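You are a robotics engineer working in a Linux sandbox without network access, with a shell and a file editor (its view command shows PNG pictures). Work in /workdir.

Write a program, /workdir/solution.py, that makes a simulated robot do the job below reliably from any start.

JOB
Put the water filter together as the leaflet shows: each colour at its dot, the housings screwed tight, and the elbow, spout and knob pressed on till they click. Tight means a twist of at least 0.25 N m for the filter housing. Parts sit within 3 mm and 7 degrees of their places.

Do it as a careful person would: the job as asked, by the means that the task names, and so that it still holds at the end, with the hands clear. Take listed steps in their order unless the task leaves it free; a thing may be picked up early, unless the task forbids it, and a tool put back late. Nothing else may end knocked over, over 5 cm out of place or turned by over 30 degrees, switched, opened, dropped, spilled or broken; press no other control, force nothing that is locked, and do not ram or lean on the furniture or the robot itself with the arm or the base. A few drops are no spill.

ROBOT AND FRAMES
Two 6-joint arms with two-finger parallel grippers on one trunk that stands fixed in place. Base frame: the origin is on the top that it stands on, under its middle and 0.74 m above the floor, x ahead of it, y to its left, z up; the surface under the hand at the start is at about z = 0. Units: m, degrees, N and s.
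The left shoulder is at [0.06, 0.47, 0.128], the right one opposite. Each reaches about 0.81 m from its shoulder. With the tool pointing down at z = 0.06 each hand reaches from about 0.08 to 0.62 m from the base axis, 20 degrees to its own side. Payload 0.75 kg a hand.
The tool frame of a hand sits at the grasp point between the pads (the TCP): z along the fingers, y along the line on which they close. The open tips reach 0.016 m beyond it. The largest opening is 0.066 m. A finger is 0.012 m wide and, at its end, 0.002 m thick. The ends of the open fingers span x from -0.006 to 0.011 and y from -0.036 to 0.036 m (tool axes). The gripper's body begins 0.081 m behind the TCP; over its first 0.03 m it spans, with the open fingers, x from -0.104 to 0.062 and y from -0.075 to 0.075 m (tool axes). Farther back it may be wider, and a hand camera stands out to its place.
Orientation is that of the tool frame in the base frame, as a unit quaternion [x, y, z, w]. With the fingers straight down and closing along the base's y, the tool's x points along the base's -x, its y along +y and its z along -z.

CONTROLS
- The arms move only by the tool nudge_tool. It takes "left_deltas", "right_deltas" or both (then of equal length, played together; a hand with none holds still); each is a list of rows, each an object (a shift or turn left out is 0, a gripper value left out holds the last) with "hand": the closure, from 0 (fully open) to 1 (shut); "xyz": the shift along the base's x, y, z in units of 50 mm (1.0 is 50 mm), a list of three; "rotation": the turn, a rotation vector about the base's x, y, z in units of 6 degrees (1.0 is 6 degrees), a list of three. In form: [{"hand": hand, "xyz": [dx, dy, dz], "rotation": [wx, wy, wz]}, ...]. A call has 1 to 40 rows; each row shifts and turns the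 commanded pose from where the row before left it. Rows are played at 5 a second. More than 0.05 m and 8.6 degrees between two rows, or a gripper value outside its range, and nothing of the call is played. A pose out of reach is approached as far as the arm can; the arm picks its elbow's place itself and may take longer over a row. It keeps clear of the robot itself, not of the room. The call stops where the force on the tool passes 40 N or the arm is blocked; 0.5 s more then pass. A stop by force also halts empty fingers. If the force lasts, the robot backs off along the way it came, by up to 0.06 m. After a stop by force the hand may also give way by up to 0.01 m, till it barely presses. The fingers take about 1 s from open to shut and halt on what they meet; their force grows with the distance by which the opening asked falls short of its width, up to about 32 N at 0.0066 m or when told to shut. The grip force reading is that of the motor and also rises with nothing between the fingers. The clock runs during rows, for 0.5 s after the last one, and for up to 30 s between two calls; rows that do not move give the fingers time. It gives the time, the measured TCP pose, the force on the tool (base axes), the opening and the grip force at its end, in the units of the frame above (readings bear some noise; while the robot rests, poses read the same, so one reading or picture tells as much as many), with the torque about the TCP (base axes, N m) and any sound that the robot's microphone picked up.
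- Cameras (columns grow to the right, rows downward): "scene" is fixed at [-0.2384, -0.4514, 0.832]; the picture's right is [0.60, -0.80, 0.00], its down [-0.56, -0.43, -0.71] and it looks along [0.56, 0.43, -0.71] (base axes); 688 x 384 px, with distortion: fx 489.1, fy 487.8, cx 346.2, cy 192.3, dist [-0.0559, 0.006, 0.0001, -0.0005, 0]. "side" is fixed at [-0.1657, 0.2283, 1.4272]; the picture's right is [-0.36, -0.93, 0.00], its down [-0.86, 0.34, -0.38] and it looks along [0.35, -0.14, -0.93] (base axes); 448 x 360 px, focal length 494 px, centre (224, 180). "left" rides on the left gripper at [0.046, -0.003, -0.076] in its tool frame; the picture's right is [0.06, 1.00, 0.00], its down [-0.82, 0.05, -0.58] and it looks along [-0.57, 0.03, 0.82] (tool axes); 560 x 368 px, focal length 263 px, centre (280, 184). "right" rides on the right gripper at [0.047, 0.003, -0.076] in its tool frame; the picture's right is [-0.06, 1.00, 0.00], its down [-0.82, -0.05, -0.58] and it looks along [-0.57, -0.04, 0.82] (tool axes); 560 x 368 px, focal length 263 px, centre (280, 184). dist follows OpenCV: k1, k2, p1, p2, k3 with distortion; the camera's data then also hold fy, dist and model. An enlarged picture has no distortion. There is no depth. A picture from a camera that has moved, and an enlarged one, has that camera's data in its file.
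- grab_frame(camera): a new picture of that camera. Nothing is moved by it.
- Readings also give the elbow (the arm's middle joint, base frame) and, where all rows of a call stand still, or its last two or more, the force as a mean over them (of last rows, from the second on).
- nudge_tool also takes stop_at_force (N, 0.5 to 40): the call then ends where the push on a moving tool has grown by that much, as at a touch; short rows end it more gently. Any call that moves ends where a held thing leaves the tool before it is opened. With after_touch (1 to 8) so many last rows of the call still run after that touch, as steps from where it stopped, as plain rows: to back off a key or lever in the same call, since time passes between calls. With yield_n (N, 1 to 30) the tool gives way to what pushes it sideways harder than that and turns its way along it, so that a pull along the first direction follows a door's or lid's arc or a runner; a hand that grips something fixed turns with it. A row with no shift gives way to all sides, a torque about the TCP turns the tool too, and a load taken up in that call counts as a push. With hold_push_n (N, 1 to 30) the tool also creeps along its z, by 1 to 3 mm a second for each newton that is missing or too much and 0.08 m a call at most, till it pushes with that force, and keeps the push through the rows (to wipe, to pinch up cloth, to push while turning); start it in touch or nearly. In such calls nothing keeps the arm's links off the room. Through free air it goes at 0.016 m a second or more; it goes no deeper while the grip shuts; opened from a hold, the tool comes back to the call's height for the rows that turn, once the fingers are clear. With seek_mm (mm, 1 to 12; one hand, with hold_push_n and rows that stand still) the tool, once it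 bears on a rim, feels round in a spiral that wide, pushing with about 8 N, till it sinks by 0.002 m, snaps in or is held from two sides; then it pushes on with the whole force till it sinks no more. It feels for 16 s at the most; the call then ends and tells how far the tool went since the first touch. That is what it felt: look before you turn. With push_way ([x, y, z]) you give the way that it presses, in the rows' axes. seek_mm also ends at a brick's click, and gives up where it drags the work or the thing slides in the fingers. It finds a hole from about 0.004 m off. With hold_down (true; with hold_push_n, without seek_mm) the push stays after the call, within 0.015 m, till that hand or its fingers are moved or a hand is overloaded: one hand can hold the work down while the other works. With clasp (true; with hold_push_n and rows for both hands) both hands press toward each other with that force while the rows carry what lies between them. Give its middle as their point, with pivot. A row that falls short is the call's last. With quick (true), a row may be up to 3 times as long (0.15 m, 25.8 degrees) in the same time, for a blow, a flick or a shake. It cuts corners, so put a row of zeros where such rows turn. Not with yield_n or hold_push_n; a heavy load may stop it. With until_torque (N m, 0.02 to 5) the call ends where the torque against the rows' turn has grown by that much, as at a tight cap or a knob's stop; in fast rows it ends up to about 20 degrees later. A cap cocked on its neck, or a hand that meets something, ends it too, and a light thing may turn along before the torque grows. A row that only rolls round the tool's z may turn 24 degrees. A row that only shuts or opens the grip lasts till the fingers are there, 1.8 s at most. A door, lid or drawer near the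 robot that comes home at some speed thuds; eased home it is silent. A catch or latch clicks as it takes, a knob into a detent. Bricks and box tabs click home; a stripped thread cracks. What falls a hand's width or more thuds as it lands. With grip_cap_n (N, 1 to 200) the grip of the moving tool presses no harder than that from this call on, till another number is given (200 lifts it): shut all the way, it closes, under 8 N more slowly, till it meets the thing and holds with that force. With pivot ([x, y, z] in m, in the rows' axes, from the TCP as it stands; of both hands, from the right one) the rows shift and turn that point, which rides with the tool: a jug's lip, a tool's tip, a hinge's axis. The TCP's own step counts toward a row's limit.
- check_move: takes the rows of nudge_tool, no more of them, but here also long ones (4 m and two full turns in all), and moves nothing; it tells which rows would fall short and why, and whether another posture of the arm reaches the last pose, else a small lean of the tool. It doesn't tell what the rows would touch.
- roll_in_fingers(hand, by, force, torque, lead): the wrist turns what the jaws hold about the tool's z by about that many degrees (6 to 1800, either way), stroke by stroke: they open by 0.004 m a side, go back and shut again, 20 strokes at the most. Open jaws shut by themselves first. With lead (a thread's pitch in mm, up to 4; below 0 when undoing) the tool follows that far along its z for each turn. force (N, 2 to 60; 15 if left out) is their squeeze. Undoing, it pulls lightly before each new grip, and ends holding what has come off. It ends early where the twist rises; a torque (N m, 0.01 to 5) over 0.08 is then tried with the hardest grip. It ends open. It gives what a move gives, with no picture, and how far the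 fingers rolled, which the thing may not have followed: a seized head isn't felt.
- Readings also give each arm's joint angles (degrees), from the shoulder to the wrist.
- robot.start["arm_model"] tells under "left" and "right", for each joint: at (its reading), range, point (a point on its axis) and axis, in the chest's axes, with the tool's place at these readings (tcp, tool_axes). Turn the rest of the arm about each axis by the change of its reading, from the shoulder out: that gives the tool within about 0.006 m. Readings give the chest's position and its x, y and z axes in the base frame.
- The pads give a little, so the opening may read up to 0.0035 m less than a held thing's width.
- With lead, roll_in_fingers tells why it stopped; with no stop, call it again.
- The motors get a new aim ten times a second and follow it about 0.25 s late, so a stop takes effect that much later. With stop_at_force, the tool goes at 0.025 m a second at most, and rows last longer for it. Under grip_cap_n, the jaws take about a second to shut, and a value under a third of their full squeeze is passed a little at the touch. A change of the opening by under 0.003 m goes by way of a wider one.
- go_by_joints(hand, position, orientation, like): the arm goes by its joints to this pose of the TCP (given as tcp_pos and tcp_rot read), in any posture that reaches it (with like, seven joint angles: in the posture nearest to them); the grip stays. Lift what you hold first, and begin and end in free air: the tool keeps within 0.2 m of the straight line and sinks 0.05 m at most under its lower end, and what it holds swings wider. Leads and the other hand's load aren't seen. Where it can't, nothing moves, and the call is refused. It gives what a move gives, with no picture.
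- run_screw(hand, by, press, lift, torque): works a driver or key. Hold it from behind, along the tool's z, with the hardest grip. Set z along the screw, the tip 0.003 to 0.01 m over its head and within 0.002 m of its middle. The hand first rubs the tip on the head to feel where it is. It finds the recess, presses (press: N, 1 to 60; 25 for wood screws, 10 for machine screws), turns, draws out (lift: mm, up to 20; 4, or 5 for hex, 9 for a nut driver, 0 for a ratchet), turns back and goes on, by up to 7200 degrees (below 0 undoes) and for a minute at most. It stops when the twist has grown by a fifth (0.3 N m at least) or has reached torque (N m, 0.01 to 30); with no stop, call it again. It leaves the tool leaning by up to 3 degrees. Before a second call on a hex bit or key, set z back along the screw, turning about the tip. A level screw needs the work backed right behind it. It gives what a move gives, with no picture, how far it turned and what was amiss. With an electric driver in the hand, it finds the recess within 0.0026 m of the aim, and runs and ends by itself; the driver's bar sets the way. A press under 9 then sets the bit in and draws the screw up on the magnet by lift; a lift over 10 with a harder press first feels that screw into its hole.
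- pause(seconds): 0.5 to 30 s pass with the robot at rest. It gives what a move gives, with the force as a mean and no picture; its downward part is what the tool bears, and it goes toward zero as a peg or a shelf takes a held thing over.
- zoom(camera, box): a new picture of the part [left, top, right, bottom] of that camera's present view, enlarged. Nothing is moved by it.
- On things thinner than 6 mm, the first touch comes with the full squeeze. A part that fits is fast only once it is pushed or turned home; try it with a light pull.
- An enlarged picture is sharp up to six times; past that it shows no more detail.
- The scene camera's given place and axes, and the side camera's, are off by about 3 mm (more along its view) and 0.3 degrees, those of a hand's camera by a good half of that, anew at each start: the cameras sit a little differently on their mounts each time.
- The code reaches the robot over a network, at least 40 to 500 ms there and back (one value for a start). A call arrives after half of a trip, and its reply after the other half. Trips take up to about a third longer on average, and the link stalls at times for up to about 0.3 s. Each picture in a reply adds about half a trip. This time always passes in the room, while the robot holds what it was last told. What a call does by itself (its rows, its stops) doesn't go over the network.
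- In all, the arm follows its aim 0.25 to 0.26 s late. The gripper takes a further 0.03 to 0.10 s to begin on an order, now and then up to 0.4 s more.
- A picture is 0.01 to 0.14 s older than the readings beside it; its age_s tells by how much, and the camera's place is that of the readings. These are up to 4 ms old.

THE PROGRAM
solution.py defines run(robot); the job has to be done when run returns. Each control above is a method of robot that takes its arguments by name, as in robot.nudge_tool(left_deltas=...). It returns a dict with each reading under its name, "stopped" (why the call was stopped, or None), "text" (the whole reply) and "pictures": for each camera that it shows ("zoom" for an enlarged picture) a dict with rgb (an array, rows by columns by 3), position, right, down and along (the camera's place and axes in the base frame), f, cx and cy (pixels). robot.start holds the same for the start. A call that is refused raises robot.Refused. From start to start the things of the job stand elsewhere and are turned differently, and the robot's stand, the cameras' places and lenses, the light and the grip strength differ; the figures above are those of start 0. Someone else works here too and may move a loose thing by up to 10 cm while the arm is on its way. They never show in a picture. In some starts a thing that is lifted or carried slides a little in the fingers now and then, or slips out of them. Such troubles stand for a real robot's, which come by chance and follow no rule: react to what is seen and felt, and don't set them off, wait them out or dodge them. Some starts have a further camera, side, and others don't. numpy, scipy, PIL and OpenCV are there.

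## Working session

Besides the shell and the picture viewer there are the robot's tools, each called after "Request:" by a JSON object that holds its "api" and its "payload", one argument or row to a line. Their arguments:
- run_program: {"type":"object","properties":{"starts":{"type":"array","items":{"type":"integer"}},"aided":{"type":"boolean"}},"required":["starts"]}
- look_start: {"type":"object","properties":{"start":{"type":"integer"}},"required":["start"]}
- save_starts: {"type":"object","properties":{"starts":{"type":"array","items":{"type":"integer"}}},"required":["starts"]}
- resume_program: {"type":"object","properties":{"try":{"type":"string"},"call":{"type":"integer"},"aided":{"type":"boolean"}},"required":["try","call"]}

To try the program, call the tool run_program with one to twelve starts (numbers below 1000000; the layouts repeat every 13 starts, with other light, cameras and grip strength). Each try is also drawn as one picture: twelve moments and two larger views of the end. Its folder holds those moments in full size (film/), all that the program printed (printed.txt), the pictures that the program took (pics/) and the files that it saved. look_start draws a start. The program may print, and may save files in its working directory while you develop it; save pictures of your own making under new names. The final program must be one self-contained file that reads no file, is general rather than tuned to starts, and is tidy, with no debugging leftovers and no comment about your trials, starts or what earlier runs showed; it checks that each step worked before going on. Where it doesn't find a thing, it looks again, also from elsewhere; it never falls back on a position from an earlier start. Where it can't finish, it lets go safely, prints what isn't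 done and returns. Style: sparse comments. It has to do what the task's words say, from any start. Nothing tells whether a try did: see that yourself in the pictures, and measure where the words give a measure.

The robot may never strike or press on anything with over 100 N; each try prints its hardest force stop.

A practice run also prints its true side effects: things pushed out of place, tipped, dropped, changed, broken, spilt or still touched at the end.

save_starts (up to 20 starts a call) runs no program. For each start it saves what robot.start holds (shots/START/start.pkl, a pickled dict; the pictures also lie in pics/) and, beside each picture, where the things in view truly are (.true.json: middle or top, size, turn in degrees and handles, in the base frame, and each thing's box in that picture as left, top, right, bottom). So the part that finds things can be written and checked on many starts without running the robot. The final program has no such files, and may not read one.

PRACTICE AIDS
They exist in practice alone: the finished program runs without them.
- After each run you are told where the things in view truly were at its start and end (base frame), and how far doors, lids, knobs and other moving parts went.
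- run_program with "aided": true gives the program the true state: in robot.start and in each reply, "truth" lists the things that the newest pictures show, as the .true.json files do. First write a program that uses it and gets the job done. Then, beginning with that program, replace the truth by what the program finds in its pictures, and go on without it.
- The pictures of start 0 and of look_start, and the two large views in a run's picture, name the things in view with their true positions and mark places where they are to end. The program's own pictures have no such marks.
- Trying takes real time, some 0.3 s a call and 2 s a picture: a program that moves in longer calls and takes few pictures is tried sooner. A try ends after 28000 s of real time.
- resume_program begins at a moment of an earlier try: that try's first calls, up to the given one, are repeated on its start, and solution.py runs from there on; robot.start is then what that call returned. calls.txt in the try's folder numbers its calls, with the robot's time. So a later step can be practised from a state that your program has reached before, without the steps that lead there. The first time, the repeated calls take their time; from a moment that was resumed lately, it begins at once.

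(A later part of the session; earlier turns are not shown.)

View /workdir/pics/t.png

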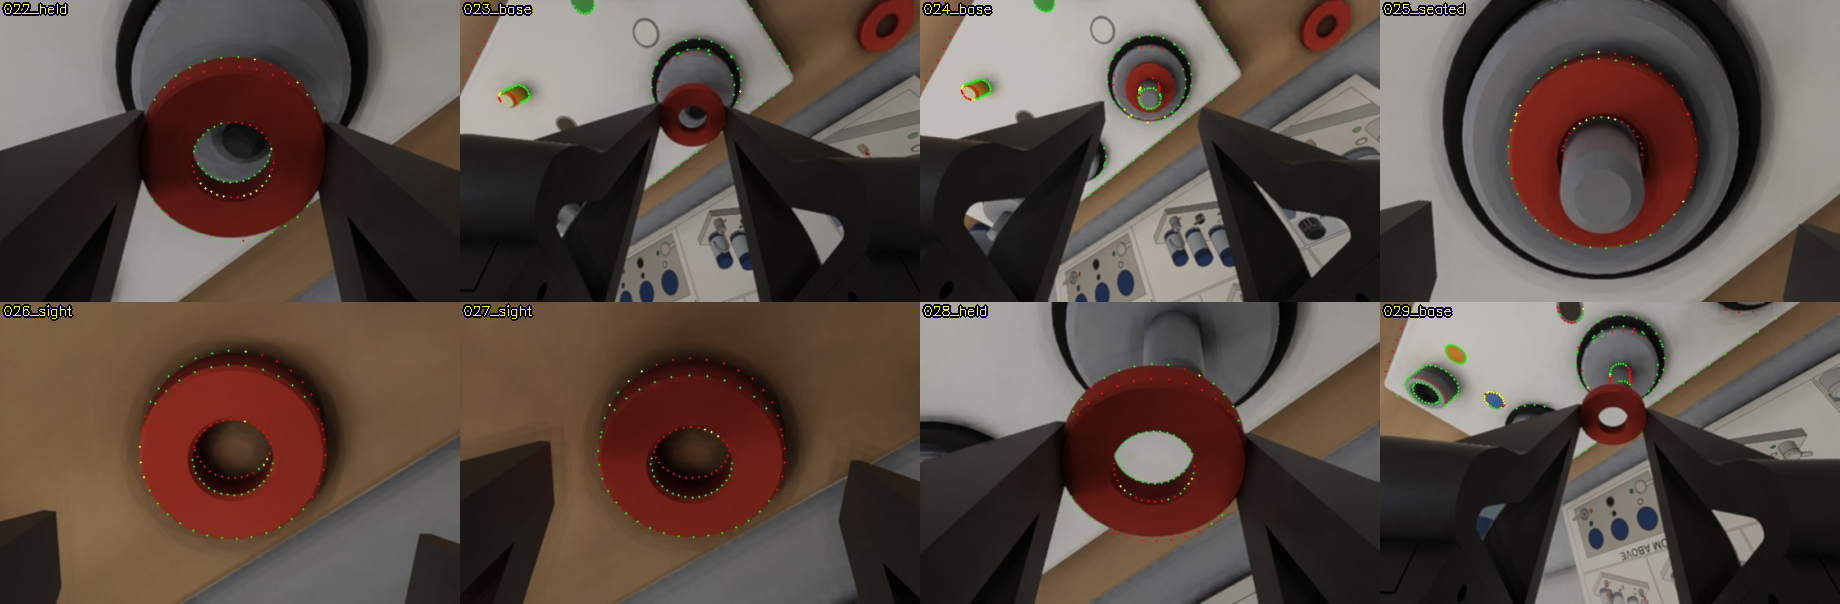

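```bash
cd /workdir; wc -l dev/src/*.py; ls runs | tail -20
```

```text
  102 dev/src/a_geom.py
  200 dev/src/b_shapes.py
  131 dev/src/c_kin.py
  264 dev/src/d_view.py
  190 dev/src/e_arm.py
  156 dev/src/f_rig.py
   61 dev/src/g_find.py
  154 dev/src/g_parts.py
  109 dev/src/h_survey.py
  166 dev/src/i_plan.py
  176 dev/src/j_work.py
 1709 total
007_start1
007_start8
008_start0
008_start12
008_start4
009_start1
009_start10
009_start11
009_start2
009_start3
009_start5
009_start6
009_start7
009_start8
009_start9
010_start1
011_start1
012_start1
013_start1
014_start1
```

```bash
cd /workdir/dev; cat src/a_*.py src/b_*.py src/c_*.py
```

```text
"""Assembles the water filter: finds each part, fits a model to its edges, and sets it in its place."""
import itertools

import cv2
import numpy as np
from scipy.spatial.transform import Rotation

cv2.setNumThreads(1)

MM = 1e-3
DEG = np.pi / 180
UP = np.array([0.0, 0.0, 1.0])
norm = np.linalg.norm


class Trouble(Exception):
    """A step did not go as it should."""


# ---------------------------------------------------------------- geometry

def pose(R=None, p=(0, 0, 0)):
    T = np.eye(4)
    T[:3, 3] = p
    if R is not None:
        T[:3, :3] = R
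    return T


def inv(T):
    return pose(T[:3, :3].T, -T[:3, :3].T @ T[:3, 3])


def apply(T, points):
    return np.asarray(points) @ T[:3, :3].T + T[:3, 3]


def moved(T, shift):
    return pose(T[:3, :3], T[:3, 3] + shift)


def rot(vector):
    return cv2.Rodrigues(np.asarray(vector, float))[0]


def rot_y(angle):
    c, s = np.cos(angle), np.sin(angle)
    return np.array([[c, 0, s], [0, 1, 0], [-s, 0, c]])


def rot_z(angle):
    c, s = np.cos(angle), np.sin(angle)
    return np.array([[c, -s, 0], [s, c, 0], [0, 0, 1]])


def rot_vector(R):
    return Rotation.from_matrix(R).as_rotvec()


def exp_pose(x):
    return pose(rot(x[3:]), x[:3])


def log_pose(T):
    return np.r_[T[:3, 3], rot_vector(T[:3, :3])]


def unit(v):
    return v / (norm(v, axis=-1, keepdims=True) + 1e-12)


def angle_between(a, b):
    return np.arccos(np.clip(unit(a) @ unit(b), -1, 1))


def heading(v):
    return np.arctan2(v[1], v[0])


def wrap(angle):
    return (angle + np.pi) % (2 * np.pi) - np.pi


def tipped(azimuth, tilt):
    """Rotation that leans z, and with it x, by tilt toward the azimuth."""
    return rot_z(azimuth) @ rot_y(tilt)


def downward(azimuth, pitch):
    """Tool orientation: fingers down, leaning by pitch toward the azimuth of the tool's -x."""
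    return rot_z(azimuth) @ rot_y(np.pi - pitch)


def circle(count):
    a = np.linspace(0, 2 * np.pi, count, endpoint=False)
    return np.c_[np.cos(a), np.sin(a), 0 * a]


def along(a, b, count):
    return a + np.outer((np.arange(count) + 0.5) / count, np.subtract(b, a))


# ---------------------------------------------------------------- models

ANY = (np.nan,) * 3
TABLE, WOOD, PLATE, GREY = (120, 120, 122), (128, 99, 70), (184, 181, 174), (112, 112, 113)
BLACK, WHITE, BLUE, NAVY, RED = (36, 35, 34), (200, 195, 184), (42, 84, 150), (52, 74, 118), (142, 42, 32)
YELLOW, GREEN, ORANGE, BRASS = (182, 151, 37), (55, 133, 56), (183, 94, 31), (150, 112, 36)


class Shape:
    """Upright cones (x, y, z0, z1, r0, r1, bore, colour), a box and a bent tube; given in mm.
    A fit that scores under least is not this shape."""

    def __init__(self, cones=(), box=None, tube=None, colour=ANY, least=0.45):
        self.given = list(cones), box, list(tube or ())
        self.colour, self.least = np.array(colour, float), least
        self.cones = np.array([c[:7] for c in cones], float).reshape(-1, 7) * MM
        self.tints = np.array([c[7] if len(c) > 7 else colour for c in cones], float).reshape(-1, 3)
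        self.box = None if box is None else np.array(box) * MM
        self.tube = np.zeros((0, 4)) if tube is None else np.array(tube) * MM
        hull = [[x, y, z] + r * circle(16) for x, y, z0, z1, r0, r1, _ in self.cones for z, r in ((z0, r0), (z1, r1))]
        hull += [self.tube[:, :3] + np.outer(self.tube[:, 3], d) for d in np.r_[np.eye(3), -np.eye(3)]]
        if box is not None:
            hull.append(np.array(list(itertools.product((-1, 1), (-1, 1), (0, 1)))) * self.box)
        self.hull = np.vstack(hull)
        self.height = self.cones[:, 3].max() if box is None else self.box[2]
        self.radius = self.cones[:, 4:6].max() if box is None else norm(self.box[:2])
        self.middle = np.array([0, 0, self.height / 2])
        self.reach = norm(self.hull - self.middle, axis=1).max()

    def joined(self, part, T):
        """This shape with an upright part at T; what the part encloses is left out."""
        cones, box, tube = self.given
        x, y, z = T[:3, 3] / MM
        cones = [c for c in cones if np.hypot(c[0] - x, c[1] - y) > 1 or c[2] < z - 0.1 or c[3] > z + part.height / MM
                 or c[4] < part.cones[0, 6] / MM or c[4] > part.radius / MM]
        cones += [(x, y, z + c[2], z + c[3], *c[4:7], tint) for c, tint in zip(part.given[0], part.tints)]
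        return Shape(cones, box, tube + (placed(T, part.tube) / MM).tolist() or None, self.colour)

    def cast(self, origin, rays, up):
        """Depth and shaded colour of the first surface along each ray."""
        depth, colour = np.full(len(rays), np.inf), np.zeros((len(rays), 3))
        rows = np.arange(len(rays))

        def take(t, rise, tints):
            i = t.argmin(1)
            near = t[rows, i] < depth
            depth[near] = t[rows, i][near]
            colour[near] = (tints[i] * (0.64 + 0.36 * rise[rows, i])[:, None])[near]

        with np.errstate(all='ignore'):
            if len(self.cones):
                x, y, z0, z1, r0, r1, bore = self.cones.T
                ox, oy, (dx, dy, dz) = origin[0] - x, origin[1] - y, rays.T[:, :, None]
                flat, cross, off = dx * dx + dy * dy, ox * dx + oy * dy, ox * ox + oy * oy
                slope = (r1 - r0) / (z1 - z0)
                r = r0 + slope * (origin[2] - z0)
                a, b = flat - (slope * dz) ** 2, cross - r * slope * dz
                t = (-b - np.sqrt(b * b - a * (off - r * r))) / a
                z = origin[2] + t * dz
                rise = ((ox + t * dx) * up[0] + (oy + t * dy) * up[1]) / r0 - slope * up[2]
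                take(np.where((z > z0) & (z < z1) & (t > 0), t, np.inf), rise / np.hypot(1, slope), self.tints)
                above = origin[2] > z1
                t = (np.where(above, z1, z0) - origin[2]) / dz
                spot = np.hypot(ox + t * dx, oy + t * dy)
                hit = (spot < np.where(above, r1, r0)) & (t > 0)
                inner = (-cross + np.sqrt(cross * cross - flat * (off - bore * bore))) / flat
                z = origin[2] + inner * dz
                t = np.where(spot < bore, np.where((z > z0) & (z < z1), inner, np.inf), t)
                take(np.where(hit, t, np.inf), np.where(spot < bore, -0.8, np.where(above, up[2], -up[2])), self.tints)
            if len(self.tube):
                centres, r = self.tube[:, :3] - origin, self.tube[:, 3]
                a, b = (rays * rays).sum(1)[:, None], rays @ centres.T
                t = (b - np.sqrt(b * b - a * ((centres * centres).sum(1) - r * r))) / a
                take(np.where(t > 0, t, np.inf), 0 * b + 0.2, np.tile(self.colour if self.box is None else ANY, (len(r), 1)))
            if self.box is not None:
                low, high = (self.box * [-1, -1, 0] - origin) / rays, (self.box - origin) / rays
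                enter = np.minimum(low, high)
                t = enter.max(1)
                t = np.where((t > 0) & (t < np.maximum(low, high).min(1)), t, np.inf)
                take(t[:, None], 1.0 * (enter.argmax(1) == 2)[:, None], self.colour[None])
        return depth, colour

    def outline(self, origin):
        """Points and tangents of all lines that may show as edges from the origin."""
        points, tangents, rims = [], [], set()

        def line(a, b, count):
            points.append(along(a, b, count))
            tangents.append(np.tile(unit(b - a), (count, 1)))

        ring = circle(24 if self.box is not None else 36)
        for x, y, z0, z1, r0, r1, bore in self.cones:
            rims |= {(x, y, z1, r1), (x, y, z1, bore)}
            if z1 - z0 > 0.5 * MM:
                rims |= {(x, y, z0, r0), (x, y, z0, bore)}
            if z1 - z0 > 3 * MM:
                to = origin - [x, y, z0]
                spread = np.arccos(np.clip((r0 + (r1 - r0) * to[2] / (z1 - z0)) / norm(to[:2]), -1, 1))
                for a in (heading(to) + spread, heading(to) - spread):
                    out = rot_z(a)[:, 0]
                    line([x, y, z0] + r0 * out, [x, y, z1] + r1 * out, int(np.clip((z1 - z0) / r0 * 5, 1, 14)))
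        for x, y, z, r in sorted(rims):
            if r > 0:
                points.append([x, y, z] + r * ring)
                tangents.append(ring[:, [1, 0, 2]] * [-1, 1, 0])
        if len(self.tube):
            way = unit(np.gradient(self.tube[:, :3], axis=0))
            out = unit(np.cross(way, self.tube[:, :3] - origin)) * self.tube[:, 3:]
            points += [self.tube[:, :3] + out, self.tube[:, :3] - out]
            tangents += [way, way]
        if self.box is not None:
            corners = self.box * [[1, 1, 1], [-1, 1, 1], [-1, -1, 1], [1, -1, 1]]
            for a, b in zip(corners, np.roll(corners, 1, 0)):
                for drop in (0, self.box[2]) if not len(self.cones) else (0,):
                    line(a + 0.04 * (b - a) - drop * UP, b + 0.04 * (a - b) - drop * UP, int(20 * norm(b - a) / self.box[:2].sum()))
        return np.vstack(points), np.vstack(tangents)


BOSSES = [np.array([x, 31.0, 27.0]) * MM for x in (-85, 0, 85)]
DOTS = [(GREEN, -72, -42, 5.6), (ORANGE, 72, -42, 5.6), (BLUE, 85, -10, 6.8), ((45, 45, 45), 0, -10, 6.8)]


def base_shape():
    cones = [(x, y, 27, 27.2, r, r, 0, colour) for colour, x, y, r in DOTS] + [(0, -42, 27, 39.7, 4.7, 4.7, 0, BRASS)]
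    for x in (-85, 0, 85):
        cones += [(x, 31, 27, 38, 22.5, 22.5, 0, GREY), (x, 31, 38, 39.5, 22.5, 21, 0, GREY),
                  (x, 31, 39.5, 60.8, 5.85, 5.85, 0, GREY), (x, 31, 60.8, 62, 5.85, 4.65, 0, GREY)]
    cones += [(x, -42, 27, 42.2, 11.7, 11.3, 7.4, GREY) for x in (-100, 100)]
    return Shape(cones, box=(134.1, 69.2, 27), colour=PLATE)


def drum(radius, z0, z1, bore=0, low=0, high=0):
    """A cylinder whose lower and upper edges may be chamfered."""
    profile = [(z0, radius - low), (z0 + low, radius), (z1 - high, radius), (z1, radius - high)]
    return [(0, 0, a, b, ra, rb, bore) for (a, ra), (b, rb) in zip(profile, profile[1:]) if b > a]


def spout_neck():
    arc = [(24 - 24 * np.cos(a), 0, 87 + 24 * np.sin(a), 4) for a in np.linspace(0, np.pi, 24)]
    return [(0, 0, z, 4) for z in np.linspace(41, 84, 15)] + arc + [(48, 0, z, 4) for z in (84, 81, 78)]


BASE = base_shape()
BOARD = Shape(box=(150, 400, 12), colour=WOOD)
LEAFLET = Shape(box=(148.5, 209, 2), colour=(200, 197, 190))
SHAPES = {
    'seal': Shape(drum(27.5, 0, 5, 23.3, 0.9, 0.9), colour=BLACK, least=0.32),
    'washer': Shape(drum(14.9, 0, 5.8, 6.5), colour=RED, least=0.28),
    'sediment cartridge': Shape(drum(18, 0, 61.8, 6.5), colour=WHITE),
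    'carbon cartridge': Shape(drum(18, 0, 61.8, 6.5), colour=BLACK),
    'mineral cartridge': Shape(drum(18, 0, 61.8, 6.5), colour=BLUE, least=0.33),
    'cap': Shape(drum(21.9, 0, 12, 0, 0.8, 0.8), colour=YELLOW, least=0.33),
    'housing': Shape(drum(27, 0, 11.7) + [(0, 0, 11.7, 70.5, 27, 27, 0, ANY)] + drum(27, 70.5, 89, high=2), colour=NAVY),
    'flow limiter': Shape(drum(7, 0, 17.8, 2.5), colour=GREEN, least=0.28),
    'check valve': Shape(drum(7, 0, 17.8, 2.5), colour=ORANGE, least=0.28),
    'elbow': Shape(drum(16.5, 0, 38, high=3), tube=[(x, 0, 32, 5) for x in np.linspace(18, 35, 8)], colour=WHITE),
    'spout': Shape(drum(16.5, 0, 38, high=3), tube=spout_neck(), least=0.52),
    'knob': Shape(drum(14, 0, 20, high=2), colour=BLACK),
}


class Thing:
    def __init__(self, kind, T):
        self.kind, self.T = kind, T
        self.shape = {'base': BASE, 'board': BOARD, 'leaflet': LEAFLET}.get(kind) or SHAPES[kind]
        self.score = 0.0

    def at(self, T):
        twin = Thing(self.kind, T)
        twin.shape = self.shape
        return twin

    @property
    def centre(self):
        return apply(self.T, self.shape.middle)

    @property
    def axis(self):
        return self.T[:3, 2]

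    def cast(self, origin, rays):
        return self.shape.cast(apply(inv(self.T), origin), rays @ self.T[:3, :3], self.T[2, :3])


def cast(things, origin, rays):
    """Depth, colour and the index of the thing that each ray meets first (-1: none)."""
    depth, colour, which = np.full(len(rays), np.inf), np.full((len(rays), 3), np.nan), np.full(len(rays), -1)
    ways = unit(rays)
    for i, thing in enumerate(things):
        to = thing.centre - origin
        near = np.flatnonzero(to @ to - np.maximum(ways @ to, 0) ** 2 < thing.shape.reach ** 2)
        if len(near):
            t, c = thing.cast(origin, rays[near])
            first = t < depth[near]
            depth[near[first]], colour[near[first]], which[near[first]] = t[first], c[first], i
    table = (which < 0) & (rays[:, 2] < -1e-3)
    depth[table], colour[table] = -origin[2] / rays[table, 2], TABLE
    return depth, colour, which


# ---------------------------------------------------------------- the arms' geometry

SIDES = ('left', 'right')
SHOULDER = {'left': np.array([0.06, 0.47, 0.128]), 'right': np.array([0.06, -0.47, 0.128])}
UPPER, FORE, HAND = np.array([0.06, 0, 0.3]), 0.3, 0.1997
JOINT_LOW = np.array([-170, -100, 22, -170, 14, -170]) * DEG
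JOINT_HIGH = np.array([170, 66, 168, 170, 122, 170]) * DEG
OPEN = 0.066
TIP = np.array([0.0025, 0, 0.016])


def chain(side, q):
    """Poses of the upper arm, the forearm and the tool."""
    upper = pose(rot_z(q[0]) @ rot_y(q[1]), SHOULDER[side])
    fore = pose(upper[:3, :3] @ rot_y(q[2]) @ rot_z(q[3]), apply(upper, UPPER))
    R = fore[:3, :3] @ rot_y(q[4]) @ rot_z(q[5])
    return upper, fore, pose(R, apply(fore, UP * FORE) + R[:, 2] * HAND)


def joint_axes(links):
    upper, fore, tool = links
    wrist = apply(fore, UP * FORE)
    return (np.array([upper[:3, 3]] * 2 + [fore[:3, 3]] * 2 + [wrist] * 2),
            np.array([UP, upper[:3, 1], upper[:3, 1], fore[:3, 2], fore[:3, 1], tool[:3, 2]]))


def joints_for(side, T):
    w = T[:3, 3] - T[:3, 2] * HAND - SHOULDER[side]
    d, length, crook = norm(w), norm(UPPER), np.arctan2(UPPER[0], UPPER[2])
    a = np.arccos(np.clip((length ** 2 + d * d - FORE ** 2) / (2 * length * d), -1, 1))
    b = np.arccos(np.clip((d * d - length ** 2 - FORE ** 2) / (2 * FORE * length), -1, 1))
    q = [heading(w), np.arctan2(norm(w[:2]), w[2]) - a - crook, b + crook]
    M = (rot_z(q[0]) @ rot_y(q[1] + q[2])).T @ T[:3, :3]
    return np.array(q + [heading(M[:, 2]), np.arccos(np.clip(M[2, 2], -1, 1)), np.arctan2(M[2, 1], -M[2, 0])])


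def gravity_torque(side, q):
    links = chain(side, q)
    points, axes = joint_axes(links)
    torque = np.zeros(6)
    for mass, link, spot, n in zip((0.8, 0.9, 0.9), links, (UPPER / 2, UP * FORE / 2, (-0.012, 0, -0.11)), (2, 4, 6)):
        lever = apply(link, spot) - points[:n]
        torque[:n] += 9.8 * mass * (axes[:n, 1] * lever[:, 0] - axes[:n, 0] * lever[:, 1])
    return torque


def mirrored(rows):
    return np.array([(x, s * y, z, r) for x, y, z, r in rows for s in ((1, -1) if y else (1,))], float) * MM


# Spheres (x, y, z, r) that cover the links; the fingers' y counts outward from their pads.
UPPER_BALLS = mirrored([(0, 22, z, 34) for z in (120, 180, 240, 295)] + [(60, 22, 300, 36)])
FORE_BALLS = mirrored([(0, 0, z, 46) for z in (50, 110, 170, 230, 295)])
HAND_BALLS = mirrored([(0, 0, z, 42) for z in (-190, -160, -130)] + [(x, y, -97, 17) for x in (-16, 14) for y in (0, 30, 60)]
                      + [(x, 12, z, 17) for x, z in ((-55, -118), (-86, -98), (-86, -122))] + [(48, 0, -82, 16), (32, 0, -98, 14)])
FINGER_BALLS = mirrored([(x, 1.2, 14.8, 1.2) for x in (-1.6, 2.5, 6.6)] + [(x, 2.6, 7, 2.2) for x in (-3.2, 2.5, 7.8)]
                        + [(x, 4.4, -3, 3) for x in (-6, 2, 10)] + [(x, 6.8, -15, 4) for x in (-9, 2, 12)]
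                        + [(x, 9.5, -28, 5.5) for x in (-12, 13)] + [(x, 13, -43, 9) for x in (-14, 0, 16)]
                        + [(x, 17, -63, 14) for x in (-11, 13)])
FINGER_HULLS = [np.array(h) * MM for h in (
    [(8, -0.6, 17), (-3, -0.6, 17), (8, 2.5, 17), (-24, 4, -45), (24, 4, -45), (25, 18, -45), (-24, 18, -45)],
    [(x, y, z) for x, z in ((23, -32), (29, -41), (-5, -45), (20, -60), (-24, -70)) for y in (2, 34)])]


def finger_balls(gap):
    return FINGER_BALLS + np.outer(np.sign(FINGER_BALLS[:, 1]), [0, gap / 2, 0, 0])


def placed(T, balls):
    return np.c_[apply(T, balls[:, :3]), balls[:, 3]]


def arm_balls(side, q, gap):
    upper, fore, tool = chain(side, q)
    return np.vstack([placed(upper, UPPER_BALLS), placed(fore, FORE_BALLS), placed(tool, HAND_BALLS),
                      placed(tool, finger_balls(gap))])


class Calibration:
    """Kalman filter for what the readings miss: joint offsets, sag, camera mounts; and the base's place."""

    def __init__(self):
        names = ('left', 'right', 'scene', 'side')
        self.camera = {name: slice(6 * i, 6 * i + 6) for i, name in enumerate(names)}
        self.offset = {'left': slice(24, 30), 'right': slice(30, 36)}
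        self.sag = {'left': slice(36, 40), 'right': slice(40, 44)}
        self.base = slice(44, 47)
        self.x = np.zeros(47)
        self.x[36:44] = np.tile([-0.02, -0.14, -0.2, -0.27], 2) * DEG
        self.P = np.diag(np.r_[np.tile([1.5 * MM] * 3 + [0.25 * DEG] * 3, 2),
                               np.tile([2.5 * MM] * 2 + [5 * MM] + [0.3 * DEG] * 3, 2),
                               np.full(12, 2.5 * DEG), np.tile([0.03, 0.08, 0.15, 0.2], 2) * DEG, 1, 1, 1] ** 2)

    def bend(self, side, q, x=None):
        x = self.x if x is None else x
        return x[self.offset[side]] + np.r_[0, x[self.sag[side]], 0] * gravity_torque(side, q)

    def tool(self, side, q, x=None):
        return chain(side, q + self.bend(side, q, x))[2]

    def base_pose(self, x=None):
        bx, by, yaw = (self.x if x is None else x)[self.base]
        return pose(rot_z(yaw), (bx, by, BOARD.height))

    def free_base(self, T, spread):
        self.x[self.base] = T[0, 3], T[1, 3], heading(T[:3, 0])
        self.P[self.base, :] = self.P[:, self.base] = 0
        self.P[self.base, self.base] = np.diag([spread, spread, spread / 0.1]) ** 2

    def update(self, error, noise, states, gate=np.inf):
        """Drives error(x) to zero; returns False, and changes nothing, if it is too unlikely."""
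        states = np.r_[tuple(states)]
        x = self.x
        for _ in range(3):
            e = error(x)
            J = np.zeros((len(e), len(x)))
            for i in states:
                J[:, i] = (error(x + 1e-5 * (np.arange(len(x)) == i)) - e) / 1e-5
            S = J @ self.P @ J.T + noise
            K = self.P @ J.T @ np.linalg.inv(S)
            innovation = e + J @ (self.x - x)
            x, last = self.x - K @ innovation, x
            if norm(x - last) < 2e-3:
                break
        self.surprise = innovation @ np.linalg.solve(S, innovation)
        if self.surprise > gate:
            return False
        self.x, self.P = x, self.P - K @ S @ K.T
        return True
```

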